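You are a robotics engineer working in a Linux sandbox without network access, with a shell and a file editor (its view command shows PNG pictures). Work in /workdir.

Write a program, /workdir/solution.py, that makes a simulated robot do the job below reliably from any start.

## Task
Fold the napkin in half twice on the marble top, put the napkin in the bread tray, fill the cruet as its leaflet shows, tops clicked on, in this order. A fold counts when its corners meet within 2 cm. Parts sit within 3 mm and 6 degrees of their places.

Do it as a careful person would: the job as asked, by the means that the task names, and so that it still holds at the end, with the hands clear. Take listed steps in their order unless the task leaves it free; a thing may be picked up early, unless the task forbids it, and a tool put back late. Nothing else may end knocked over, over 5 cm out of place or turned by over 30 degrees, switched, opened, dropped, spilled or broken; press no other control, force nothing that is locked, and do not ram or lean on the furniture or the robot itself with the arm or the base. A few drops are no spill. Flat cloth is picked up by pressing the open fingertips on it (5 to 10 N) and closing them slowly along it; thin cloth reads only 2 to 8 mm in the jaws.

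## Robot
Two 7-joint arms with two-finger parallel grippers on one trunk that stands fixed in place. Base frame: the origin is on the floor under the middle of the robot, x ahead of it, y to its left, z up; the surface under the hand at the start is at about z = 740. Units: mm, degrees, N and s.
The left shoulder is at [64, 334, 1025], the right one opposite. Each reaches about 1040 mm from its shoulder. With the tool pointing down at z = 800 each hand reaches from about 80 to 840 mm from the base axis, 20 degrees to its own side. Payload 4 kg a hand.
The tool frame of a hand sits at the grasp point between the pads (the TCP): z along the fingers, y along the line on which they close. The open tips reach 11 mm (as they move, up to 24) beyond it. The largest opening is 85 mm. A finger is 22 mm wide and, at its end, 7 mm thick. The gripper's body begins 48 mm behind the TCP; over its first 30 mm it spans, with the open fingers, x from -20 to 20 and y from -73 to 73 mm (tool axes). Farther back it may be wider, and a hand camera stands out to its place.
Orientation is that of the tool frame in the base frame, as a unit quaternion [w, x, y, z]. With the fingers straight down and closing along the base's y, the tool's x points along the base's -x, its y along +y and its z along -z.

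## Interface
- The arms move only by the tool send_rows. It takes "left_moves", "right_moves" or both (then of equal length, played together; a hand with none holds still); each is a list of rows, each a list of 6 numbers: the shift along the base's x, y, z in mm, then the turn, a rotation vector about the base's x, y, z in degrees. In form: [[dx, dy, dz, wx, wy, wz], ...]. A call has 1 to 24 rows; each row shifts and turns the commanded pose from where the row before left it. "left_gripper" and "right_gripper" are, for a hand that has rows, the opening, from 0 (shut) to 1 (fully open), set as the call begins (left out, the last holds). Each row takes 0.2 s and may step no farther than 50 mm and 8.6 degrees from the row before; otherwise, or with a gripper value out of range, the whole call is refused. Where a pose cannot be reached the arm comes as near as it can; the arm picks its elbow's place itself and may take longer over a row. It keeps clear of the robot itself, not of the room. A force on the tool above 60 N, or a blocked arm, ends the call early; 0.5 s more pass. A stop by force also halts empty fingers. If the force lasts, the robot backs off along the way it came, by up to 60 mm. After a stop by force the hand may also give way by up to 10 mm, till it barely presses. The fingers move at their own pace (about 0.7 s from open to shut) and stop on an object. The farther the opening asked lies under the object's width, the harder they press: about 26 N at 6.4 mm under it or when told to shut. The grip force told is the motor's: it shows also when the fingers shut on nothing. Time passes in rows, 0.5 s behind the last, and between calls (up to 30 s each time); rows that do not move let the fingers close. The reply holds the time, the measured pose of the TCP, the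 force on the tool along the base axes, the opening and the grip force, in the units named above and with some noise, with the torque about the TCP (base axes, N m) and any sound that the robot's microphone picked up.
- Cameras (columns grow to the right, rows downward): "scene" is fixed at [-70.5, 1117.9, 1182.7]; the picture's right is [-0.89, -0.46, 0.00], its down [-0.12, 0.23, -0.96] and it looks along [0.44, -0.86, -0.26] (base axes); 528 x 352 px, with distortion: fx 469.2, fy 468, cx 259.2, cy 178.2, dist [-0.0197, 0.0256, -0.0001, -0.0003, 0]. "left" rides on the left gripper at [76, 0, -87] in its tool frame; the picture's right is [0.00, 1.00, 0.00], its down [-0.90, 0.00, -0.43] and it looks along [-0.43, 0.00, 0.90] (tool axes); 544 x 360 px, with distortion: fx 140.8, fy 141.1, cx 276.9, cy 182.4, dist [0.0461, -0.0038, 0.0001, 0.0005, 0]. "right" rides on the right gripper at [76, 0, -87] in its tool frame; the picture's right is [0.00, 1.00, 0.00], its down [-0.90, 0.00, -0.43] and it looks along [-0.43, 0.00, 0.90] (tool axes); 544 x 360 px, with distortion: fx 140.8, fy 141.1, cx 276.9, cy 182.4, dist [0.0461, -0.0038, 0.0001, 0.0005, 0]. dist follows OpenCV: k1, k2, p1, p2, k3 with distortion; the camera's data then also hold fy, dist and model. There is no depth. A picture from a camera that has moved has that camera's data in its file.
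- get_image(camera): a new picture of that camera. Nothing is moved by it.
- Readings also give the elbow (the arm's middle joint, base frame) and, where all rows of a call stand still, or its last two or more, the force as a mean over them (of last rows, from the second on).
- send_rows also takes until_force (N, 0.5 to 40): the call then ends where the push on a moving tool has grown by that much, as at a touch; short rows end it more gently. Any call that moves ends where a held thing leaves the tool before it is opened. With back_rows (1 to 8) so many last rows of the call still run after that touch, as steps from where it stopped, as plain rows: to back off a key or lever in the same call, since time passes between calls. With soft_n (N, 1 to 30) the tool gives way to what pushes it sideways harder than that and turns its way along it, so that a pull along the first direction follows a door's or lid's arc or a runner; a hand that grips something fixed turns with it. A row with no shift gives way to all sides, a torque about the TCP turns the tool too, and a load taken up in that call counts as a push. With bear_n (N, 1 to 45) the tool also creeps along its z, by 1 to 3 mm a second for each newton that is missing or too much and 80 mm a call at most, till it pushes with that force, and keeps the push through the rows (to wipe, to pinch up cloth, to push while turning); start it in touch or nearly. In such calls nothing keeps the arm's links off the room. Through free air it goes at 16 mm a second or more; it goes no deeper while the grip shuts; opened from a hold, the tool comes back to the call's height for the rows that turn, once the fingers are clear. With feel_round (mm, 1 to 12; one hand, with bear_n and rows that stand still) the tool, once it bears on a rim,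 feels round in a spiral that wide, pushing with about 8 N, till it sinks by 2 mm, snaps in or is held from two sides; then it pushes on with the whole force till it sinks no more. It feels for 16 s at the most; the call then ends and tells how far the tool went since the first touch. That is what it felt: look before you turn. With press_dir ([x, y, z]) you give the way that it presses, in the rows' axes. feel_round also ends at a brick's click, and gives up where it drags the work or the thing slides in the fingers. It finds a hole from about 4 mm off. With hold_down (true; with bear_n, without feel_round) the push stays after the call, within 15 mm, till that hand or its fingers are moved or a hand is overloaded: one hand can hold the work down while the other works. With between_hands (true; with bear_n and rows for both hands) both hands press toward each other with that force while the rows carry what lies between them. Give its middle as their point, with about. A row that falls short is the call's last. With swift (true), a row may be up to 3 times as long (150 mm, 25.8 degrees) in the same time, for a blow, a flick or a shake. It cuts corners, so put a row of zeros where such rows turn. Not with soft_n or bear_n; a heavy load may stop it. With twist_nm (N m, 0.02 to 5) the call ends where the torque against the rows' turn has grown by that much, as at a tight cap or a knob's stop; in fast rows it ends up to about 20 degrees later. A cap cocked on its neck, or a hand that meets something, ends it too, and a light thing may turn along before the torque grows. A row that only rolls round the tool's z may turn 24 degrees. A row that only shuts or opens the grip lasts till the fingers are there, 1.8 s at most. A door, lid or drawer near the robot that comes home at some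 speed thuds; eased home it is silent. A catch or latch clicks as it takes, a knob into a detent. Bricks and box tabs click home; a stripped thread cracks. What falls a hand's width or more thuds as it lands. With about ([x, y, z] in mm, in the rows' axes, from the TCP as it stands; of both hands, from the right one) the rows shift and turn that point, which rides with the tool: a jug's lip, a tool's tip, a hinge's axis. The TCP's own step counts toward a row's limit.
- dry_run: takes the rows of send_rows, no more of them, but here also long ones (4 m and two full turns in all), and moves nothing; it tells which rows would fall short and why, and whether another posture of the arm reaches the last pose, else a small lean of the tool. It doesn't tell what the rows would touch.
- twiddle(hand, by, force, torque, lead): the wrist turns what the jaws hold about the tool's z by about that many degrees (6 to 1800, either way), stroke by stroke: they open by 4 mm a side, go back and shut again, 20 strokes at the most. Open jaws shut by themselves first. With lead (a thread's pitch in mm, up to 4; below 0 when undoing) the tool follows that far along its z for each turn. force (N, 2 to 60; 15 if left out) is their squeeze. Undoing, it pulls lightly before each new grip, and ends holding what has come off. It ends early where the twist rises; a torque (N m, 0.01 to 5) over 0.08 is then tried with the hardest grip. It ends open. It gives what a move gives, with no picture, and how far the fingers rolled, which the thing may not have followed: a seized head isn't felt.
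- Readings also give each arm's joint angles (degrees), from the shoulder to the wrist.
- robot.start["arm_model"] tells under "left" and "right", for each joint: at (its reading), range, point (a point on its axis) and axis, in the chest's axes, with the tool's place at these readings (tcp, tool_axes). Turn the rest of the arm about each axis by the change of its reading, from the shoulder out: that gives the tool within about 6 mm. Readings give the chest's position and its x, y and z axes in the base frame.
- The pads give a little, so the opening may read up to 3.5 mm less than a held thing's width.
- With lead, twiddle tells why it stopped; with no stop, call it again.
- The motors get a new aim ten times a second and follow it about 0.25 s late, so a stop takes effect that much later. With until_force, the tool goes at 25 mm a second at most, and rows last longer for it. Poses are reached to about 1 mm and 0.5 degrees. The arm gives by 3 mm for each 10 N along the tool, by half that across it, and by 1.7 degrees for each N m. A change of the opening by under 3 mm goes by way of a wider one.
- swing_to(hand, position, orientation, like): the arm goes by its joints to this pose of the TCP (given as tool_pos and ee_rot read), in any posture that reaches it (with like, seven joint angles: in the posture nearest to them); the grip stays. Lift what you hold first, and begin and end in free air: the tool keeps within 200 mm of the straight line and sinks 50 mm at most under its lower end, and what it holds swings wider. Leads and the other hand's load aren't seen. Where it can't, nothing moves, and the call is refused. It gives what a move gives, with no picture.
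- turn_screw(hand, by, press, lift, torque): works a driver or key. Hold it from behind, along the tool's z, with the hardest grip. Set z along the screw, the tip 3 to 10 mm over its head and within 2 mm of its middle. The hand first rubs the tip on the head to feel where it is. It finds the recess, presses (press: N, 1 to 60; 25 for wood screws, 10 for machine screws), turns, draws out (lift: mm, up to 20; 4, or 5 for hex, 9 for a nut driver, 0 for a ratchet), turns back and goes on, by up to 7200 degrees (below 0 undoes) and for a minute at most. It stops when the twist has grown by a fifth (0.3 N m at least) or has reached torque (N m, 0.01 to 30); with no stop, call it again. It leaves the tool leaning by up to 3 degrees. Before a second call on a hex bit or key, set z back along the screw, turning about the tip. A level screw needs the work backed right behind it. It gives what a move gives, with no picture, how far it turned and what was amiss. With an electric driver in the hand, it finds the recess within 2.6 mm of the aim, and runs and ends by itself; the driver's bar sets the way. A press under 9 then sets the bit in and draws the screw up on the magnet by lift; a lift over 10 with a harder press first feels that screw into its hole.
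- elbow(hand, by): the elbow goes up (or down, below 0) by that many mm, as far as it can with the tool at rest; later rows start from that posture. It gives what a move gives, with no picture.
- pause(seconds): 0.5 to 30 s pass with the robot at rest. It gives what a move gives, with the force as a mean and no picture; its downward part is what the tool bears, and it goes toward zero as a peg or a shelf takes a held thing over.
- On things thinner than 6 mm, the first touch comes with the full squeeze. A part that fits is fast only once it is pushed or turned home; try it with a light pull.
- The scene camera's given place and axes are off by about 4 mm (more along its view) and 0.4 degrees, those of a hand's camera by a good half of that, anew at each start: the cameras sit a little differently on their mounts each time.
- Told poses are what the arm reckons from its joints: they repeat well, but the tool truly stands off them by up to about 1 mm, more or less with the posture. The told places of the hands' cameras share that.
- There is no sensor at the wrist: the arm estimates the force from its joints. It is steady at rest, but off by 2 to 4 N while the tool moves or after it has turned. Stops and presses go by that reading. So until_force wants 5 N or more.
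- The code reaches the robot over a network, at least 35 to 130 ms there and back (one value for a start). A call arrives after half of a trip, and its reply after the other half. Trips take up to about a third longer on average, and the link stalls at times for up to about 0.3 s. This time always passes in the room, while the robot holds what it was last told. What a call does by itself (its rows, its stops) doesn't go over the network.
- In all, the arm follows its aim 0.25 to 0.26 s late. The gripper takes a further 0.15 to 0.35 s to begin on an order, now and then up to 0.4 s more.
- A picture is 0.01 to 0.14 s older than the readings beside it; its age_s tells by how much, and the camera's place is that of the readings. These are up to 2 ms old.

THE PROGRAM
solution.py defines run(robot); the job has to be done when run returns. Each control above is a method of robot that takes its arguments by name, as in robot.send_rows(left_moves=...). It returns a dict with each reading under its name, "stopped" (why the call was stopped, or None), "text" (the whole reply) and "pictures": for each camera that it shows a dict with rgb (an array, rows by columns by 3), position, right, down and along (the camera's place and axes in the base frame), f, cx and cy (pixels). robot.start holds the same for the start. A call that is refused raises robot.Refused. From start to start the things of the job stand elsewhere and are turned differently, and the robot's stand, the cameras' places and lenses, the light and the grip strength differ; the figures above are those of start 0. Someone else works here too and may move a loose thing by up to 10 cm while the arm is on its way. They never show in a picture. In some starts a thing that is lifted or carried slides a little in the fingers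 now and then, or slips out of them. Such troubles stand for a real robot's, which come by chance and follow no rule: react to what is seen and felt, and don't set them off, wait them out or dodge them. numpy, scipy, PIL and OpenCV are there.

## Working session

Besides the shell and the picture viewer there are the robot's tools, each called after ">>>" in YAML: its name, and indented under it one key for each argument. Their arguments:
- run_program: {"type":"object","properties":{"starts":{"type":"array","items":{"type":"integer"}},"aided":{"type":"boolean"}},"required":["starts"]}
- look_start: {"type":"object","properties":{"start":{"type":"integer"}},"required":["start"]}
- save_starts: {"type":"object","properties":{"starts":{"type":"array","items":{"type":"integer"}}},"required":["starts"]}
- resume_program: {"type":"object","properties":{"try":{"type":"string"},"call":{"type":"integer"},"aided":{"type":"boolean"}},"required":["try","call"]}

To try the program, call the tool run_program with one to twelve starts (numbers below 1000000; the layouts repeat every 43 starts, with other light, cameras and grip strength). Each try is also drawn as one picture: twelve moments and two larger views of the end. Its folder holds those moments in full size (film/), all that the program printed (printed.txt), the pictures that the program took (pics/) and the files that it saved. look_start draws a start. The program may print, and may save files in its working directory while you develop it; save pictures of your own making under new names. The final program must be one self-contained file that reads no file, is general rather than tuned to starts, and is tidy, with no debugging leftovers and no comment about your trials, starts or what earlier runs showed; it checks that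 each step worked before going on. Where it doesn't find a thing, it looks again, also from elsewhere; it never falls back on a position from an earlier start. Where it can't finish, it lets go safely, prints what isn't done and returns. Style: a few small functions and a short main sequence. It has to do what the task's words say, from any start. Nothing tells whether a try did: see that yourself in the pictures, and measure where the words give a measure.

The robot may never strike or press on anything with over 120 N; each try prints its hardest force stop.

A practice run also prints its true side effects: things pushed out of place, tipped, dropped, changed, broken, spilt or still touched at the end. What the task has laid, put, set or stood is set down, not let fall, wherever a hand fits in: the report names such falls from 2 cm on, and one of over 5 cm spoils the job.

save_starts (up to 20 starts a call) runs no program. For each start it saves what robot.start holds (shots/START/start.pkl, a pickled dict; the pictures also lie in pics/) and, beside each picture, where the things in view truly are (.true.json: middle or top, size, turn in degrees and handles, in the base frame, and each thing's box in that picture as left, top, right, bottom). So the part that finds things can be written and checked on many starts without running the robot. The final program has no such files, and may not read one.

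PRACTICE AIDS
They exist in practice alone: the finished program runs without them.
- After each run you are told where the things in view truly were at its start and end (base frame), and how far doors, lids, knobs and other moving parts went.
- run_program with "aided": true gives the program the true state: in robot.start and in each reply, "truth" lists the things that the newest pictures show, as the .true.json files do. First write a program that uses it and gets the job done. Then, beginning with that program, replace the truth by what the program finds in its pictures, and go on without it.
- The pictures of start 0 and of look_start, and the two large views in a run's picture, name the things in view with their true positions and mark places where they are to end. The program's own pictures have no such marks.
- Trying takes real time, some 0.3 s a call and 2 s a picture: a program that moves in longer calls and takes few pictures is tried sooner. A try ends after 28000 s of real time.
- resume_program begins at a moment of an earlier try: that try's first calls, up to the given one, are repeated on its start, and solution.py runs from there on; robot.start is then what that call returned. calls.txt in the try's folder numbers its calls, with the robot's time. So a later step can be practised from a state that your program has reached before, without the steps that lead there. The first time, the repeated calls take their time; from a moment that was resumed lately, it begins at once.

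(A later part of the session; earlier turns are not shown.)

View /workdir/runs/023_start38/film.png

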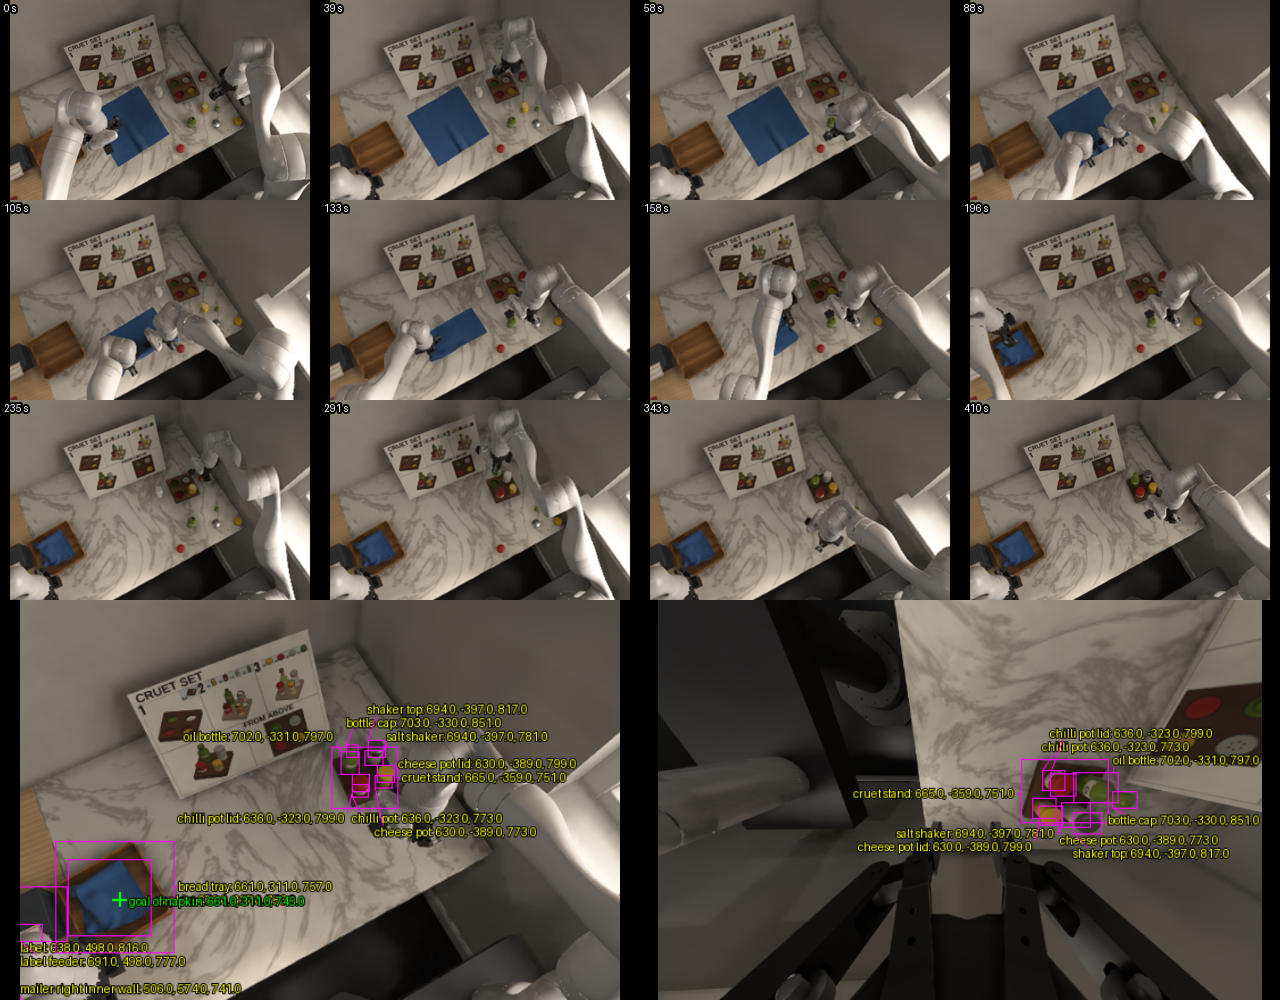

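```bash
cd /workdir && cat mk.py && cat dev/core.py
```

```text
# mk.py files... : concatenates dev files into solution.py, with a table from start readings to start numbers
import sys,glob,pickle,os
tab={}
for f in glob.glob('shots/*/start.pkl'):
    d=pickle.load(open(f,'rb')); tab[tuple(d['left_tool_pos']+d['right_tool_pos'])]=int(f.split('/')[1])
src=''.join(open('dev/'+f+'.py').read()+'\n' for f in sys.argv[1:])
src+=f"\nTAB={tab!r}\ndef which(robot):\n    k=np.array(robot.start['left_tool_pos']+robot.start['right_tool_pos'])\n    return TAB[min(TAB,key=lambda t:np.abs(k-t).sum())]\n"
open('solution.py','w').write(src)
"""Fold the napkin twice, lay it in the bread tray, fill the cruet and click its tops on.

Lengths are in mm and angles in degrees, in the base frame. A pose is (x, y, z, yaw, lean):
the tool points down, is turned by yaw and leans about the line on which its fingers close.
"""
from collections import namedtuple
from functools import lru_cache

import cv2
import numpy as np
from scipy.optimize import least_squares
from scipy.spatial.transform import Rotation

TABLE, TRAVEL = 740.0, 935.0
UP = np.array([0.0, 0.0, 1.0])
BOTH = ("left", "right")
SHOULDER = {"left": np.array([64, 334, 1025]), "right": np.array([64, -334, 1025])}
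HOME = {"left": (450, 300, 1000, -90, 0), "right": (450, -300, 1000, -90, 0)}
HOME_JOINTS = {"left": [4, 14, 0, 99, 0, 67, -94], "right": [4, 14, 0, 99, 0, 67, 86]}
ARM_REACH, HAND_LENGTH = 722, 309


class GiveUp(Exception):
    """A step can't be done."""


# ---------------------------------------------------------------- motion

def heading(angle):
    """The level unit vector at this angle from the x axis."""
    return np.array([np.cos(np.radians(angle)), np.sin(np.radians(angle))])


def bearing(vector):
    return np.degrees(np.arctan2(vector[1], vector[0]))


def distance(a, b):
    """The level distance between points."""
    return np.linalg.norm(np.asarray(a)[..., :2] - np.asarray(b)[..., :2], axis=-1)


def orientation(pose):
    return Rotation.from_euler("ZY", [pose[3], pose[4] + 180], degrees=True)


def tip_length(gap):
    """How far the fingertips reach beyond the TCP at this opening."""
    return 24 - 13 * (max(gap - 10, 0) / 75) ** 2


def spare_reach(hand, pose):
    wrist = pose[:3] - orientation(pose).apply(HAND_LENGTH * UP)
    return ARM_REACH - np.linalg.norm(wrist - SHOULDER[hand])


def within_reach(hand, pose):
    """The pose, drawn back along x as far as the arm needs."""
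    pose = np.array(pose, float)
    while spare_reach(hand, pose) < 10 and pose[0] > 300:
        pose[0] -= 5
    return pose


class Rig:
    """The robot, with the pose that each hand was last told and its latest readings."""

    def __init__(self, robot):
        self.robot, self.state = robot, robot.start
        self.aim, self.turn = {}, {}
        self.camera_error = {hand: np.zeros(6) for hand in BOTH}

    def call(self, control, **arguments):
        self.state = getattr(self.robot, control)(**arguments)
        return self.state

    def position(self, hand):
        return np.array(self.state[hand + "_tool_pos"], float)

    def rotation(self, hand):
        return Rotation.from_quat(np.roll(self.state[hand + "_ee_rot"], -1))

    def gap(self, hand):
        return self.state[hand + "_finger_gap"]

    def sync(self, hand):
        """Take the measured pose as the aim, its yaw counted as the wrist's range has it."""
        self.turn[hand] = self.rotation(hand)
        axes = self.turn[hand].as_matrix()
        middle = bearing(self.position(hand) - SHOULDER[hand]) - 180
        yaw = (bearing(axes[:, 1]) - 90 - middle + 180) % 360 - 180 + middle
        self.aim[hand] = np.r_[self.position(hand), yaw, np.degrees(np.arcsin(axes[2, 0]))]

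    def swing_home(self, hand):
        """Bring the arm to its home pose with the elbow up, clear of the wall."""
        self.call("swing_to", hand=hand, position=list(HOME[hand][:3]), like=HOME_JOINTS[hand],
                  orientation=np.roll(orientation(HOME[hand]).as_quat(), 1).tolist())
        self.sync(hand)

    def follow(self, paths, gap=None, **options):
        """Take each hand through its poses, one a row. Returns why it stopped, or None."""
        for hand, poses in paths.items():
            rows = options[hand + "_moves"] = []
            for pose in poses:
                turn = (orientation(pose) * self.turn[hand].inv()).as_rotvec(degrees=True)
                rows.append(np.r_[pose[:3] - self.aim[hand][:3], turn].tolist())
                self.aim[hand], self.turn[hand] = np.array(pose, float), orientation(pose)
            if gap is not None:
                options[hand + "_gripper"] = float(np.clip(gap / 85, 0, 1))
        stopped = self.call("send_rows", **options)["stopped"]
        for hand in paths:
            if stopped or "bear_n" in options or distance(self.position(hand), self.aim[hand]) > 6:
                self.sync(hand)
        return stopped

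    def move(self, goals, step=40, rows=1, **options):
        """Take each hand straight to its goal; what a goal leaves out stays as it is."""
        for _ in range(5):
            ways = {hand: np.r_[goal, self.aim[hand][len(goal):]] - self.aim[hand] for hand, goal in goals.items()}
            count = max(rows, *(int(max(np.linalg.norm(way[:3]) / step, np.linalg.norm(way[3:]) / 7)) + 1
                                for way in ways.values()))
            share = np.arange(1, count + 1)[:24, None] / count
            stopped = self.follow({hand: self.aim[hand] + share * way for hand, way in ways.items()}, **options)
            if stopped or count <= 24:
                break
        return stopped

    def go(self, hand, goal, **options):
        return self.move({hand: goal}, **options)

    def shift(self, hands, by=(0, 0), rise=0, **options):
        return self.move({hand: self.aim[hand][:3] + np.r_[by, rise] for hand in hands}, **options)

    def level(self, hands, z, **options):
        return self.move({hand: np.r_[self.aim[hand][:2], z] for hand in hands}, **options)

    def picture(self, hand):
        view = dict(self.robot.get_image(camera=hand)["pictures"][hand])
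        view["axes"] = np.array([view["right"], view["down"], view["along"]], float)
        view["tool"], view["gap"] = (self.position(hand), self.rotation(hand)), self.gap(hand)
        return prepare(corrected(view, self.camera_error[hand]))
```

```bash
cd /workdir && cat dev/see.py
```

```text
# ---------------------------------------------------------------- pictures

def corrected(view, error):
    """The view with its camera shifted and turned by this error, given in the tool's axes."""
    shift, turn = view["tool"][1].apply(np.reshape(error, (2, 3)))
    return dict(view, position=view["position"] + shift,
                axes=Rotation.from_rotvec(turn, degrees=True).apply(view["axes"]))


def project(view, points):
    """Where these points lie in the picture, in pixels."""
    x, y, z = np.moveaxis((points - view["position"]) @ view["axes"].T, -1, 0)
    x, y = x / np.maximum(z, 1), y / np.maximum(z, 1)
    k1, k2, p1, p2, k3 = view["dist"]
    r = np.minimum(x * x + y * y, 6)
    gain = 1 + r * (k1 + r * (k2 + r * k3))
    return np.stack([view["cx"] + view["f"] * (x * gain + 2 * p1 * x * y + p2 * (r + 2 * x * x)),
                     view["cy"] + view["fy"] * (y * gain + 2 * p2 * x * y + p1 * (r + 2 * y * y))], -1)


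def hand_boxes(gap):
    """The hand as boxes in the tool frame, by their spans along x, y and z; the first five can hide things."""
    half, tip = gap / 2, tip_length(gap)
    boxes = [((-11, 11), (side * half, side * (half + 9)), (tip - 42, tip)) for side in (-1, 1)]
    boxes += [((-19, 19), (side * half, side * (half / 1.5 + 45)), (-90, tip - 40)) for side in (-1, 1)]
    return boxes + [((-20, 20), (-45, 45), (-90, -48)), ((-38, 38), (-38, 38), (-140, -85)),
                    ((-58, -36), (-25, 25), (-125, -80)), ((38, 98), (-16, 16), (-140, -80)),
                    ((-45, 75), (-45, 45), (-175, -140)), ((-45, 45), (-45, 45), (-360, -175))]


def box_points(box, step):
    sides = [np.linspace(a, b, int(abs(b - a) / step) + 2) for a, b in box]
    return np.stack(np.meshgrid(*sides), -1).reshape(-1, 3)


def prepare(view):
    """Add a mask of what the hand leaves free, and tones: log brightness, redness and blueness, white being zero."""
    free = np.pad(np.ones(np.array(view["rgb"].shape[:2]) - 4, "f4"), 2)
    position, rotation = view["tool"]
    for box in hand_boxes(view["gap"])[:5]:
        outline = project(view, position + rotation.apply(box_points(box, 30)))
        cv2.fillConvexPoly(free, cv2.convexHull(outline.astype("i4")), 0)
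    log = np.log(view["rgb"].astype("f4") + 6)
    tone = np.dstack([log.mean(-1), log[..., 0] - log[..., 1], log[..., 2] - log[..., 1]])
    white = (tone[..., 0] >= np.percentile(tone[..., 0], 60)) & (np.abs(tone[..., 1:]).max(-1) < 0.35)
    return dict(view, tone=tone - np.median(tone[white], axis=0), free=cv2.erode(free, np.ones((3, 3))))


def grid(centre, reach, z, step):
    """A level grid of points, indexed [x, y]."""
    sides = [c + step * np.arange(-int(r / step), int(r / step) + 1) for c, r in zip(centre, np.broadcast_to(reach, 2))]
    return np.stack(np.meshgrid(*sides, [z], indexing="ij"), -1)[:, :, 0]


def overlay(views, points, feature, *arguments):
    """A feature of the tones on a level grid, averaged over the views; near views count most."""
    layers, weights = [], []
    for view in views:
        pixels = project(view, points).astype("f4")
        layers.append(feature(cv2.remap(view["tone"], pixels, None, cv2.INTER_CUBIC), *arguments))
        far = np.linalg.norm(points - view["position"], axis=-1) / 260
        weights.append(cv2.remap(view["free"], pixels, None, cv2.INTER_NEAREST) / (1 + far ** 6))
    return sum(layer * weight for layer, weight in zip(layers, weights)) / (sum(weights) + 1e-4)


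def slope(layer, step):
    along_x, along_y = np.gradient(cv2.GaussianBlur(layer, (0, 0), 0.5 / step), step, axis=(0, 1))
    return along_x + 1j * along_y


def edges(tone, step):
    """The direction across each edge as a doubled angle; faint edges count less."""
    slopes = slope(tone * np.float32([1, 0.6, 0.6]), step)
    return (slopes ** 2).sum(-1) / ((abs(slopes) ** 2).sum(-1) + 0.06 ** 2)


def brightening(tone, step):
    """The direction in which the red channel gets brighter."""
    slopes = slope(tone @ np.float32([1, 2 / 3, -1 / 3]), step)
    return slopes / np.hypot(abs(slopes), 0.06)


def specks(tone, step):
    disc = cv2.getStructuringElement(cv2.MORPH_ELLIPSE, (int(2.6 / step) * 2 + 1,) * 2)
    depth = cv2.morphologyEx(tone[..., 0].copy(), cv2.MORPH_BLACKHAT, disc)
    return depth / (depth + 0.1)


def likeness(tone, hue):
    """How well the tones match a hue, from 0 to 1."""
    colour = tone[..., 1] + 1j * tone[..., 2]
    vivid = np.clip(abs(colour) / 0.12 - 0.8, 0, 1)
    if hue is GREY:
        return 1 - vivid
    return vivid * np.exp(-(np.angle(colour * np.exp(-1j * np.radians(hue)), deg=True) / 18) ** 4)


def correlate(layer, kernel):
    """The mean agreement of a layer with a kernel laid on each of its cells."""
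    kernel = kernel / abs(kernel).sum()
    return sum(cv2.filter2D(part(layer).astype("f4"), -1, part(kernel).astype("f4"), borderType=cv2.BORDER_CONSTANT)
               for part in (np.real, np.imag))


def cells(reach, step):
    """The cells of a kernel, as complex numbers."""
    return grid((0, 0), reach, 0, step) @ [1, 1j, 0]


def ring(at, radius, blur, winding):
    return np.exp(-((abs(at) - radius) / blur) ** 2 + 1j * winding * np.angle(at))


def best_cell(points, scores):
    return points[np.unravel_index(np.argmax(scores), scores.shape)][:2], float(scores.max())


def calibrate(views, sightings, known=None):
    """A camera's error: the one with which landmarks sighted in these views agree, or lie at their known places."""
    def misses(error):
        spots = []
        for view, points in zip(views, sightings):
            true = corrected(view, error)
            rays = (points - view["position"]) @ view["axes"].T @ true["axes"]
            spots.append(true["position"][:2] + rays[:, :2] * (points[:, 2:] - true["position"][2]) / rays[:, 2:])
        spots = np.ma.masked_invalid(spots)
        apart = (spots - spots.mean(0)) / 0.3 if known is None else spots - known
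        return np.r_[apart.filled(0).ravel(), error / [2.5, 2.5, 4, 0.25, 0.25, 0.25]]
    return least_squares(misses, np.zeros(6), loss="soft_l1", f_scale=2).x


# ---------------------------------------------------------------- finding things

RED, BROWN, ORANGE, YELLOW, GREEN, GREY = -8, -35, -50, -77, -107, None
MARBLE_WIDTH, WALL_GAP, LEAFLET_FOOT = 940, 15, 460
STAND_SIDE, STAND_TOP, WELL_FLOOR, TRAY_SIDE, TRAY_TOP = 132, 762, 746, 198, 775

# Grip is the height of the fingertips on a part. Its mark is what shows it from above, with that mark's radius.
Part = namedtuple("Part", "name hue width height grip mark radius")
VESSELS = [Part("cheese pot", YELLOW, 40, 54, 20, "mouth", 14), Part("chilli pot", RED, 40, 54, 20, "mouth", 14),
           Part("salt shaker", GREY, 40, 70, 30, "mouth", 14), Part("oil bottle", GREEN, 40, 102, 40, "mouth", 5.2)]
TOPS = [Part("cheese pot lid", YELLOW, 41, 13, 1.5, "disc", 20), Part("chilli pot lid", RED, 41, 13, 1.5, "disc", 20),
        Part("shaker top", GREY, 41, 18, 1.5, "holes", 7.5), Part("bottle cap", GREEN, 24, 16, 1.5, "disc", 11.7)]
WELL = Part("well", BROWN, 42, 14.7, 0, "rim", 21)
WELLS = np.array([-33 - 33j, -33 + 33j, 33 - 33j, 33 + 33j])  # in the order of VESSELS, as on the leaflet
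SURE = 0.22


def find_marble(views):
    """The x of the marble's front edge and the y of the wall beside it."""
    points = grid((380, -60), (280, 600), TABLE, 2.5)
    brightness = np.median(overlay(views, points, lambda tone: tone[..., 0])[:, 100:-100], axis=1)
    front = np.argmax(brightness[4:] - brightness[:-4]) + 2
    sides = -cv2.blur(overlay(views, points, edges, 2.5)[front + 8:].real.mean(0), (1, 3)).ravel()
    width = round(MARBLE_WIDTH / 2.5)
    return points[front, 0, 0], points[0, np.argmax(sides[:-width] + sides[width:]), 1] - WALL_GAP


def find_square(views, centre, reach, z, side, hue, wells=()):
    """The middle, score and turn (under 90 degrees) of a coloured square with round wells."""
    points = grid(centre, np.add(reach, side * 0.7), z, 2)
    lines, colour, found = overlay(views, points, edges, 2), overlay(views, points, likeness, hue), []
    for turn in range(0, 90, 2):
        spin = complex(*heading(turn))
        at = cells(side * 0.75, 2) / spin
        out = np.maximum(abs(at.real), abs(at.imag)) - side / 2
        outline, face = np.exp(-(out / 2.5) ** 2) * np.sign(abs(at.real) - abs(at.imag)) + 0j, out < 0
        for well in wells:
            outline += ring(at - well, WELL.radius, 2.5, 2)
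            face &= abs(at - well) > WELL.radius
        scores = np.maximum(correlate(lines, outline * spin ** 2), 0) * correlate(colour, 1.0 * face)
        found.append((*best_cell(points, scores), turn))
    return max(found, key=lambda square: square[1])


def find_wells(views, centre, reach):
    """The middles of the stand's wells at their floors, told apart by their colours, or None."""
    middle, score, turn = find_square(views, centre, reach, STAND_TOP, STAND_SIDE, BROWN, WELLS)
    ways = [WELLS * complex(*heading(turn + quarter)) + complex(*middle) for quarter in range(0, 360, 90)]
    ways = [np.c_[wells.real, wells.imag, [WELL_FLOOR] * 4] for wells in ways]

    def agreement(wells):
        return sum(overlay(views, grid(well, 8, WELL_FLOOR, 2), likeness, vessel.hue).mean()
                   for vessel, well in zip(VESSELS, wells))
    return max(ways, key=agreement) if score > SURE else None


def match(views, part, foot, reach, step):
    """A grid round a foot point, and how well the part's mark shows over each of its cells."""
    points = grid(foot, np.add(reach, 30), foot[2] + part.height, step)
    at, blur = cells(28, step), 0.8 + step / 2
    if part.mark == "mouth":
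        kernel = ring(at, part.radius, blur, 1) - 0.6 * (part.radius > 10) * ring(at, part.radius + 3.4, blur, 1)
        scores = correlate(overlay(views, points, brightening, step), kernel)
    elif part.mark == "holes":
        layer, kernel = overlay(views, points, specks, step), ring(at, part.radius, blur, 6)
        skirt = correlate(overlay(views, points - 8 * UP, edges, step), ring(at, 19.5, 1.5, 2))
        scores = 2.5 * np.hypot(correlate(layer, kernel.real), correlate(layer, kernel.imag))
        scores *= np.clip(3 * cv2.dilate(skirt, np.ones((int(4 / step) | 1,) * 2)), 0, 1)
    else:
        kernel = ring(at, part.radius, blur, 2)
        if part.mark == "disc" and len(views) == 1:  # on the camera's side the outline is that of the foot
            to_camera = views[0]["position"] - foot
            aside, sunk = complex(*to_camera[:2]), part.height / to_camera[2]
            below = ring(at - aside * sunk, part.width / 2 * (1 - sunk), blur, 2)
            kernel = np.where((at * aside.conjugate()).real > 0, below, kernel)
        scores = 0.75 * correlate(overlay(views, points, edges, step), kernel)
    if part is not WELL:
        colour = correlate(overlay(views, points, likeness, part.hue), 1.0 * (abs(at) < max(part.radius, 9)))
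        scores *= np.clip(1.5 * colour, 0, 1)
    inner = (slice(int(30 / step), -int(30 / step)),) * 2
    return points[inner], scores[inner]


def pinpoint(view, part, foot, reach=8):
    """The exact foot point of a part that stands about here, or None."""
    points, scores = match([view], part, foot, reach, 0.4)
    weights = np.maximum(scores - 0.93 * scores.max(), 0)
    return np.r_[np.average(points[..., :2], (0, 1), weights), foot[2]] if scores.max() > SURE else None


def find_cloth(views, z=TABLE + 2):
    """The level cells that the napkin covers."""
    points = grid((580, 110), (380, 420), z, 1.5)
    blue = overlay(views, points, lambda tone: tone[..., 2] - tone[..., 1]) > 0.42
    count, labels, sizes, _ = cv2.connectedComponentsWithStats(cv2.morphologyEx(
        blue.astype("u1"), cv2.MORPH_OPEN, np.ones((3, 3))))
    if count < 2 or sizes[1:, cv2.CC_STAT_AREA].max() < 1000:
        raise GiveUp("the napkin is not in sight")
    return points[labels == 1 + np.argmax(sizes[1:, cv2.CC_STAT_AREA])][:, :2]


def corner(cloth, angle):
    """Where the edges that face this way and a quarter turn further meet."""
    sides = np.array([heading(angle), heading(angle + 90)])
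    near = distance(cloth, cloth[np.argmax(cloth @ sides.sum(0))]) < 45
    return (cloth[near] @ sides.T).max(0) @ sides


def outline(cloth, angle=0):
    """The napkin's corners (far left, near left, near right, far right) and its turn, which is near this angle."""
    turn = cv2.minAreaRect(cloth.astype("f4"))[2]
    turn = angle + (turn - angle + 45) % 90 - 45
    corners = np.array([corner(cloth, turn + quarter) for quarter in range(0, 360, 90)])
    ahead, left = [1, -1, -1, 1] @ corners, [1, 1, -1, -1] @ corners
    return corners, bearing(ahead + [left[1], -left[0]])
```

```bash
cd /workdir && cat dev/job.py
```

```text
# ---------------------------------------------------------------- the scene

@lru_cache
def hand_points(gap):
    return np.vstack([box_points(box, 12 if box[2][0] > -150 else 30) for box in hand_boxes(gap)])


class Scene:
    """Where things were last seen; a part is known by the middle of its foot."""

    def __init__(self, rig):
        views = [rig.picture(hand) for hand in BOTH]
        self.front, self.wall = find_marble(views)
        self.wells = find_wells(views[1:], (self.front + 320, self.wall + 200), (120, 130))
        self.napkin, self.napkin_turn = outline(find_cloth(views))
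        self.loose, self.seated, self.tray = {}, {}, None

    def open_ground(self, spot):
        """The nearest place where the right hand can turn any way."""
        return np.array([np.clip(spot[0], self.front + 165, 580), max(spot[1], self.wall + 135), TRAVEL])

    def in_stand(self, points):
        """How far points lie outside the stand's outline."""
        sides = (self.wells[[2, 1], :2] - self.wells[0, :2]) / 66
        return abs((points[..., :2] - self.wells[:, :2].mean(0)) @ sides.T).max(-1) - STAND_SIDE / 2

    def room(self, pose, gap, spared=None):
        """The least distance from the right hand at this pose to what it must not touch, or to the end of its reach."""
        points = pose[:3] + orientation(pose).apply(hand_points(gap))
        x, y, z = points.T
        sill = np.max([y - self.wall - 50, x - self.front - 60, 997 - z, z - 1050], axis=0)
        leaflet = 0.8 * (self.front + LEAFLET_FOOT - x) + 0.58 * (z - TABLE)
        stand = np.maximum(self.in_stand(points), z - STAND_TOP) + 9
        gaps = [y - self.wall - 3, sill, leaflet, stand, [spare_reach("right", pose)]]
        for part, foot in [*self.loose.items(), *self.seated.items()]:
            if part not in (spared or ()):
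                radius = np.where(z > foot[2] + 85, 12, part.width / 2)
                gaps.append(np.maximum(distance(points, foot) - radius, z - foot[2] - part.height))
        return min(np.min(gap) for gap in gaps)


def travel(rig, scene, goal, **options):
    """Take the right hand over everything to a pose, by way of open ground if the straight way is tight."""
    stops = [np.r_[rig.aim["right"][:2], max(TRAVEL, rig.aim["right"][2]), rig.aim["right"][3:]], np.array(goal, float)]
    if any(scene.room(pose, 60) < 3 for pose in np.linspace(*stops, 25)[1:-1]):
        stops[1:1] = [np.r_[scene.open_ground(pose), pose[3:]] for pose in stops]
    for pose in stops:
        if not np.allclose(pose, rig.aim["right"], atol=1.5) and rig.go("right", pose, **options):
            return False
    return True


def survey(rig, scene, parts, aside=0):
    """Look over the right of the marble for these parts."""
    views = []
    for x, y in ((60, 120), (200, 120), (340, 120), (340, 290), (200, 290), (60, 290)):
        pose = within_reach("right", (scene.front + x - aside, scene.wall + y + aside, 900, -180, 0))
        rig.go("right", pose) if views else travel(rig, scene, pose, gap=85)
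        views.append(rig.picture("right"))
    wells = find_wells(views, (scene.front + 280, scene.wall + 230), (130, 160))
    if wells is not None and distance(wells, scene.wells).max() > 6:
        move_stand(scene, wells)
    for part in parts:
        scene.loose.pop(part, None)
    for part in parts:
        points, scores = match(views, part, np.array([scene.front + 230, scene.wall + 270, TABLE]), (215, 250), 1)
        for foot in scene.loose.values():
            scores[distance(points, foot) < 30] = 0
        spot, score = best_cell(points, scores * (scene.in_stand(points) > 8))
        if score > SURE:
            scene.loose[part] = np.r_[spot, TABLE]


def move_stand(scene, wells):
    for parts in (VESSELS, TOPS):
        for part, way in zip(parts, wells - scene.wells):
            if part in scene.seated:
                scene.seated[part] = scene.seated[part] + way
    scene.wells = wells


def calibrate_right(rig, scene):
    """Sight the stand's wells from several sides, to learn how the right camera sits on its mount."""
    if scene.wells is None:
        rig.go("right", (scene.front + 200, scene.wall + 220, 980, -180, 0))
        scene.wells = find_wells([rig.picture("right")], (scene.front + 280, scene.wall + 230), (130, 160))
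    if scene.wells is None:
        raise GiveUp("the cruet stand is not in sight")
    x, y, _ = scene.wells.mean(0)
    x, y, views = min(x, 700), max(y, scene.wall + 135), []
    for pose in ((x, y, 890, -90, 0), (x, y, 890, -270, 0), (x - 90, y, 890, -180, 0), (x, y, 930, -180, 0)):
        rig.go("right", within_reach("right", pose))
        views.append(rig.picture("right"))
    sightings = [np.array([np.full(3, np.nan) if spot is None else spot + WELL.height * UP
                           for spot in (pinpoint(view, WELL, well, 16) for well in scene.wells)]) for view in views]
    rig.camera_error["right"] = calibrate(views, sightings)
    wells = find_wells([corrected(view, rig.camera_error["right"]) for view in views], scene.wells.mean(0), 110)
    scene.wells = scene.wells if wells is None else wells


# ---------------------------------------------------------------- handling the cruet's parts

OPENING, CLEAR = 16, 860


def grip_pose(part, foot, yaw, lean):
    """The pose in which the hand holds a part that stands upright on this foot point."""
    tilt = np.radians(lean)
    pad = foot + UP * (part.grip + 8 * np.cos(tilt) + 11 * abs(np.sin(tilt)))
    return np.r_[pad - orientation((0, 0, 0, yaw, lean)).apply(UP * (tip_length(part.width) - 8)), yaw, lean]


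def above(scene, pose):
    """The pose high over this one, drawn back for the camera to see past the hand, or to miss the window sill."""
    back = 2.2 * pose[4] if pose[4] > 0 or pose[0] < scene.front + 160 else 0
    return np.r_[pose[:2] + back * heading(pose[3]), TRAVEL, pose[3:]]


def best_yaw(scene, part, foot, lean, spared):
    """The room round the hand, and the yaw that gives it, for holding a part at this foot point."""
    middle, gap, choices = bearing(foot - SHOULDER["right"]) - 180, part.width + OPENING, []
    for yaw in range(int(middle) - 135, -44, 5):
        pose = grip_pose(part, foot, yaw, lean)
        way = [pose, *np.linspace(np.r_[pose[:2], CLEAR, yaw, lean], above(scene, pose), 3)]
        room = min(scene.room(step, gap, spared) for step in way)
        choices.append((min(room, 20) - abs(yaw + 150) / 80, room, yaw))
    return max(choices)[1:]


def plan(scene, part, goal, spared):
    """The least lean, and the yaws at both ends, with which a part can be taken to its goal."""
    choices = []
    for lean in (0, -8, 8, -15, 15, -22, 22, -28, 28):
        (room, yaw), (goal_room, goal_yaw) = (best_yaw(scene, part, foot, lean, spared)
                                              for foot in (scene.loose[part], goal))
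        choices.append((min(room, goal_room), lean, yaw, goal_yaw))
        if choices[-1][0] > 4:
            break
    return max(choices)[1:]


def settle(rig, pose, held=np.zeros(3)):
    """Go to a pose and make up for what the arm falls short, as seen at a point that rides with the tool."""
    if rig.go("right", pose, step=25):
        return False
    miss = pose[:3] + orientation(pose).apply(held) - rig.position("right") - rig.rotation("right").apply(held)
    return np.linalg.norm(miss) < 6 and not rig.shift(["right"], miss[:2], rows=2)


def pick(rig, scene, part, yaw, lean):
    """Grip a part and lift it. Returns its foot point in the tool frame, or None."""
    foot = scene.loose[part]
    pose = grip_pose(part, foot, yaw, lean)
    travel(rig, scene, above(scene, pose), gap=part.width + OPENING)
    for rise in (part.height - part.grip + 12, None):
        foot = pinpoint(rig.picture("right"), part, foot)
        if foot is None:
            return None
        pose = grip_pose(part, foot, yaw, lean)
        if rise:
            rig.go("right", np.r_[pose[:2], max(CLEAR, pose[2] + rise)], step=25)
            rig.level(["right"], pose[2] + rise, step=25)
    rig.go("right", pose[:2])
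    if rig.go("right", pose, step=5, until_force=9):
        return None
    held = rig.rotation("right").inv().apply(foot - rig.position("right")) * [1, 0, 1]
    rig.shift(["right"], rows=4, gap=0)
    if abs(rig.gap("right") - part.width) > 4 or not withdraw(rig, scene):
        return None
    return held


def withdraw(rig, scene):
    """Lift the right hand out from among the parts."""
    top = above(scene, rig.aim["right"])
    return not (rig.level(["right"], max(CLEAR, rig.aim["right"][2]), step=20) or rig.go("right", top, step=25))


def holding(rig, part):
    return abs(rig.gap("right") - part.width) < 5


def lower(rig, part, held, foot, start, force):
    """Set a held part over a foot point, that much above it, and push down. Returns how far above it it stopped."""
    turn = rig.aim["right"][3:]
    pose = np.r_[foot + start * UP - orientation(rig.aim["right"]).apply(held), turn]
    if rig.go("right", np.r_[pose[:2], max(pose[2], 900)]) or not settle(rig, pose, held):
        return start
    rig.shift(["right"], rise=-start - 2 - force / 3, step=2, until_force=force)
    return (rig.position("right") + rig.rotation("right").apply(held) - foot)[2]


def let_go(rig, scene, part):
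    rig.shift(["right"], rows=3, gap=part.width + OPENING)
    if rig.aim["right"][2] < TRAVEL - 5:
        withdraw(rig, scene)


def sight(rig, scene, part, index):
    """The foot point where a held part belongs in the stand, as seen now, or None."""
    view = rig.picture("right")
    if part in VESSELS:
        spot = pinpoint(view, WELL, scene.wells[index], 6)
    else:
        spot = pinpoint(view, VESSELS[index], scene.seated[VESSELS[index]], 6)
    return None if spot is None else np.r_[spot[:2], seat(scene, part, index)[2]]


def seat(scene, part, index):
    return np.r_[scene.wells[index, :2], WELL_FLOOR + (VESSELS[index].height - 8 if part in TOPS else 0)]


def fit(rig, scene, part, index):
    """One try at putting a vessel in its well, or a top on its vessel."""
    spared = (part, VESSELS[index])
    lean, yaw, goal_yaw = plan(scene, part, seat(scene, part, index), spared)
    held = pick(rig, scene, part, yaw, lean)
    if held is None:
        return False
    if not travel(rig, scene, above(scene, grip_pose(part, seat(scene, part, index), goal_yaw, lean))):
        return False
    foot = sight(rig, scene, part, index)
    if foot is None:
        raise GiveUp("the place of the " + part.name + " is not in sight")
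    if part in VESSELS:
        done = lower(rig, part, held, foot, 24, 8) < 10
    else:
        done = lower(rig, part, held, foot, 16, 25) < 3 or "snap" in rig.state["text"]
    let_go(rig, scene, part)
    if done:
        del scene.loose[part]
        scene.seated[part] = foot
    return done


def fill_cruet(rig, scene):
    for parts in (VESSELS, TOPS):
        for index, part in enumerate(parts):
            for attempt in range(4):
                if part in scene.loose and fit(rig, scene, part, index):
                    break
                let_go(rig, scene, part)
                survey(rig, scene, [part for part in VESSELS + TOPS if part not in scene.seated], 15 * attempt)
            else:
                raise GiveUp("the " + part.name + " is not in its place")


def park(rig, scene, part):
    """Stand a part on free ground, away from the napkin."""
    points = grid((scene.front + 230, scene.wall + 220), (170, 130), TABLE, 10)
    free = np.min([scene.in_stand(points) + 20, scene.napkin[:, 1].min() - points[..., 1],
                   *(distance(points, foot) for foot in scene.loose.values())], axis=0)
    goal = np.r_[best_cell(points, np.minimum(free, 85) - distance(points, scene.loose[part]) / 20)[0], TABLE]
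    lean, yaw, goal_yaw = plan(scene, part, goal, [part])
    held = pick(rig, scene, part, yaw, lean)
    if held is None or not travel(rig, scene, above(scene, grip_pose(part, goal, goal_yaw, lean))):
        return False
    lower(rig, part, held, goal, 10, 8)
    let_go(rig, scene, part)
    scene.loose[part] = goal
    return True


# ---------------------------------------------------------------- the napkin

NAPKIN = 297

# A fold pinches an edge with these hands, each that far in from its side, and carries it to the opposite edge.
Fold = namedtuple("Fold", "turn hands gap inset press short release sweep_gap sweep_height")
FOLDS = (Fold(0, {"left": 58, "right": 58}, 38, 14, 739.1, 26, 771, 20, 747),
         Fold(-90, {"left": 70}, 42, 17, 737.1, 33, 775, 22, 751))
INWARD = {"left": -1, "right": 1}


def overview(rig, scene, hand):
    """Look down on the whole napkin."""
    for _ in range(3):
        middle = scene.napkin.mean(0)
        rig.go(hand, within_reach(hand, (middle[0], middle[1] - 60, 980, -90, 0)), gap=85)
        view = rig.picture(hand)
        scene.napkin, scene.napkin_turn = outline(find_cloth([view]), scene.napkin_turn)
        if distance(scene.napkin.mean(0), middle) < 25:
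            break
    return view


def calibrate_left(rig, scene):
    """Compare the napkin's corners as both cameras see them, to learn how the left one sits."""
    known, view = scene.napkin, overview(rig, scene, "left")
    if distance(known, scene.napkin).max() < 20:
        rig.camera_error["left"] = calibrate([view], [np.c_[scene.napkin, [TABLE + 2] * 4]], known)
        scene.napkin = known


def needed_pull(scene):
    """How far the napkin must be drawn in during the first fold, for both arms to reach its far right corner."""
    ahead, left = heading(scene.napkin_turn), heading(scene.napkin_turn + 90)
    for pull in range(0, 120, 10):
        spot = scene.napkin[3] - (55 + pull) * ahead + 55 * left
        if min(spare_reach("right", np.r_[spot + 16 * ahead, 800, 0, 0]),
               spare_reach("left", np.r_[spot - 70 * ahead, 800, 0, 0])) > 5:
            break
    return pull


def clear_napkin(rig, scene):
    """Move away the vessels that stand on the napkin or where the hands will be."""
    for attempt in range(6):
        sides = np.array([heading(scene.napkin_turn), heading(scene.napkin_turn + 90)])
        margin = np.array([max(50, needed_pull(scene)), 6]) + 20
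        in_way = [part for part in VESSELS if part in scene.loose
                  and all(sides @ (scene.loose[part][:2] - scene.napkin[2]) > -margin)]
        if not in_way:
            return
        if not park(rig, scene, in_way[0]):
            let_go(rig, scene, in_way[0])
            survey(rig, scene, VESSELS + TOPS, 10 * attempt)
        travel(rig, scene, HOME["right"])
        overview(rig, scene, "right")
    raise GiveUp("the napkin is not clear")


def hover(rig, scene, poses_for):
    """Bring hands over the napkin till they are where its corners, as seen from there, want them."""
    for _ in range(3):
        poses = poses_for(scene.napkin)
        rig.move({hand: within_reach(hand, pose) for hand, pose in poses.items()})
        before, cloth = scene.napkin, find_cloth([rig.picture(hand) for hand in poses])
        scene.napkin = np.array([corner(cloth, scene.napkin_turn + quarter) for quarter in range(0, 360, 90)])
        if distance(before, scene.napkin).min() < 12:
            break
    return poses_for(scene.napkin)


def pinch(rig, poses, gap, press, steps):
    """Press the open fingertips on the cloth, shut them along it and lift a little. True if each hand has it."""
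    rig.move({hand: np.r_[pose[:2], 870, pose[3:]] for hand, pose in poses.items()}, gap=gap)
    rig.level(poses, 768 + tip_length(gap))
    if rig.level(poses, 747 + tip_length(gap), step=5, until_force=12):
        return False
    for opening in np.linspace(gap, 0, steps + 1):
        rig.level(poses, press + tip_length(opening), rows=3 if opening in (gap, 0) or steps > 3 else 2, gap=opening)
    rig.shift(poses, rows=2)
    left = heading(poses["left"][3] + 180) * (len(poses) - 1)
    rig.move({hand: rig.aim[hand][:3] + np.r_[-6 * INWARD[hand] * left, 20] for hand in poses}, rows=3)
    return all(rig.gap(hand) > 0.9 for hand in poses)


def fold(rig, scene, way, pull=0):
    """Fold the napkin in half."""
    turn = scene.napkin_turn + way.turn
    along, left = heading(turn), heading(turn + 90)
    insets = dict(way.hands)

    def pinches(corners):
        near = dict(zip(BOTH, np.roll(corners, -way.turn // 90, axis=0)[1:3]))
        return {hand: np.r_[near[hand] + way.inset * along + INWARD[hand] * inset * left, TRAVEL, turn - 90, 0]
                for hand, inset in insets.items()}

    for attempt in range(4):
        if pinch(rig, hover(rig, scene, pinches), way.gap, way.press, 3):
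            break
        if rig.state["stopped"] and "right" in insets:
            insets["right"] += 22
        rig.shift(insets, rows=3, gap=way.gap)
        rig.level(insets, TRAVEL)
    else:
        raise GiveUp("the napkin can't be pinched")
    rig.shift(insets, rise=110, step=15)
    if pull:
        rig.shift(insets, -pull * along, step=12)
    cloth = find_cloth([rig.picture(hand) for hand in insets])
    cloth = cloth[(cloth - rig.aim["left"][:2]) @ along > 90]
    far = {"left": corner(cloth, turn), "right": corner(cloth, turn - 90)}
    goals = {hand: far[hand] + INWARD[hand] * inset * left - way.short * along for hand, inset in insets.items()}
    if len(goals) == 2:
        spread = ((goals["left"] - goals["right"]) @ left - distance(*(rig.aim[hand] for hand in BOTH))) / 2
        goals = {hand: goal + INWARD[hand] * spread * left for hand, goal in goals.items()}
    lay_down(rig, goals, way.release)
    sweep(rig, insets, 42 * along, way.sweep_gap, way.sweep_height)
    rig.level(insets, 900)


def lay_down(rig, goals, z):
    share = np.arange(1, 17)[:, None] / 16
    forward, down = np.sin(share * np.pi / 2), (1 - np.cos(share * np.pi)) / 2
    rig.follow({hand: rig.aim[hand] + forward * np.r_[goal - rig.aim[hand][:2], 0, 0, 0]
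                + down * np.r_[0, 0, z - rig.aim[hand][2], 0, 0] for hand, goal in goals.items()})


def sweep(rig, hands, way, gap, height):
    """Let go, and stroke the cloth's edge flat with the fingertips."""
    rig.shift(hands, rows=3, gap=gap)
    rig.level(hands, height + tip_length(gap), rows=2)
    rig.shift(hands, way, rows=8)
    rig.shift(hands, rise=30, rows=3)


def find_tray(rig, scene):
    """Look for the tray, and again from straight above it."""
    spot, reach = (scene.front + 260, 290), (200, 130)
    for attempt in range(4):
        rig.go("left", within_reach("left", (spot[0], spot[1] - 70, 1000, -90, 0)), gap=85)
        found, score, turn = find_square([rig.picture("left")], spot, reach, TRAY_TOP, TRAY_SIDE, ORANGE)
        if score > SURE and distance(found, spot) < 25:
            return found, turn
        spot = found if score > SURE else (scene.front + 160 + 100 * attempt, 290)
    raise GiveUp("the bread tray is not in sight")


def put_in_tray(rig, scene):
    """Draw the napkin by its closed corner over the rim, along a diagonal of the tray."""
    middle, turn = find_tray(rig, scene)
    inset = 18

    def pinches(corners):
        return {"left": np.r_[corners[1] - inset * heading(scene.napkin_turn + 135), TRAVEL, scene.napkin_turn - 45, 0]}

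    for attempt in range(4):
        if pinch(rig, hover(rig, scene, pinches), 64, 736, 4):
            break
        rig.shift(["left"], rows=3, gap=64)
        rig.level(["left"], TRAVEL)
    else:
        raise GiveUp("the folded napkin can't be pinched")
    rig.shift(["left"], rise=80, step=15)
    diagonal = (turn + 45) % 90 + 90 * (middle[0] < scene.napkin[:, 0].mean() + 30 and middle[0] < 620)
    diagonal += 90 * (diagonal < 20) - 90 * (diagonal > 165)
    lean = 0
    for along, z in ((-150, rig.aim["left"][2]), (-100, 830), (85 - inset, 800), (105 - inset, 773)):
        pose = np.r_[middle + along * heading(diagonal), z, diagonal - 180, lean]
        while spare_reach("left", pose) < 5 and pose[4] < 25:
            pose[4] = lean = lean + 2
        rig.go("left", pose, step=12)
    rig.shift(["left"], rows=3, gap=30)
    rig.shift(["left"], rise=60, rows=3)
    scene.napkin = middle + (scene.napkin - scene.napkin.mean(0))


# ---------------------------------------------------------------- the job

def run(robot):
    rig = Rig(robot)
    try:
        for hand in BOTH:
            rig.swing_home(hand)
        scene = Scene(rig)
        calibrate_right(rig, scene)
        survey(rig, scene, VESSELS + TOPS)
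        travel(rig, scene, HOME["right"])
        overview(rig, scene, "right")
        clear_napkin(rig, scene)
        rig.go("right", HOME["right"])
        calibrate_left(rig, scene)
        rig.go("left", (rig.aim["left"][0], scene.napkin[1, 1]))
        for way, pull in zip(FOLDS, (needed_pull(scene), 0)):
            fold(rig, scene, way, pull)
            rig.go("right", HOME["right"])
            overview(rig, scene, "left")
        put_in_tray(rig, scene)
        overview(rig, scene, "left")
        rig.go("left", HOME["left"])
        if len(scene.loose) < 8:
            survey(rig, scene, VESSELS + TOPS)
        fill_cruet(rig, scene)
        travel(rig, scene, HOME["right"])
    except GiveUp as reason:
        print("Not done:", reason)
```

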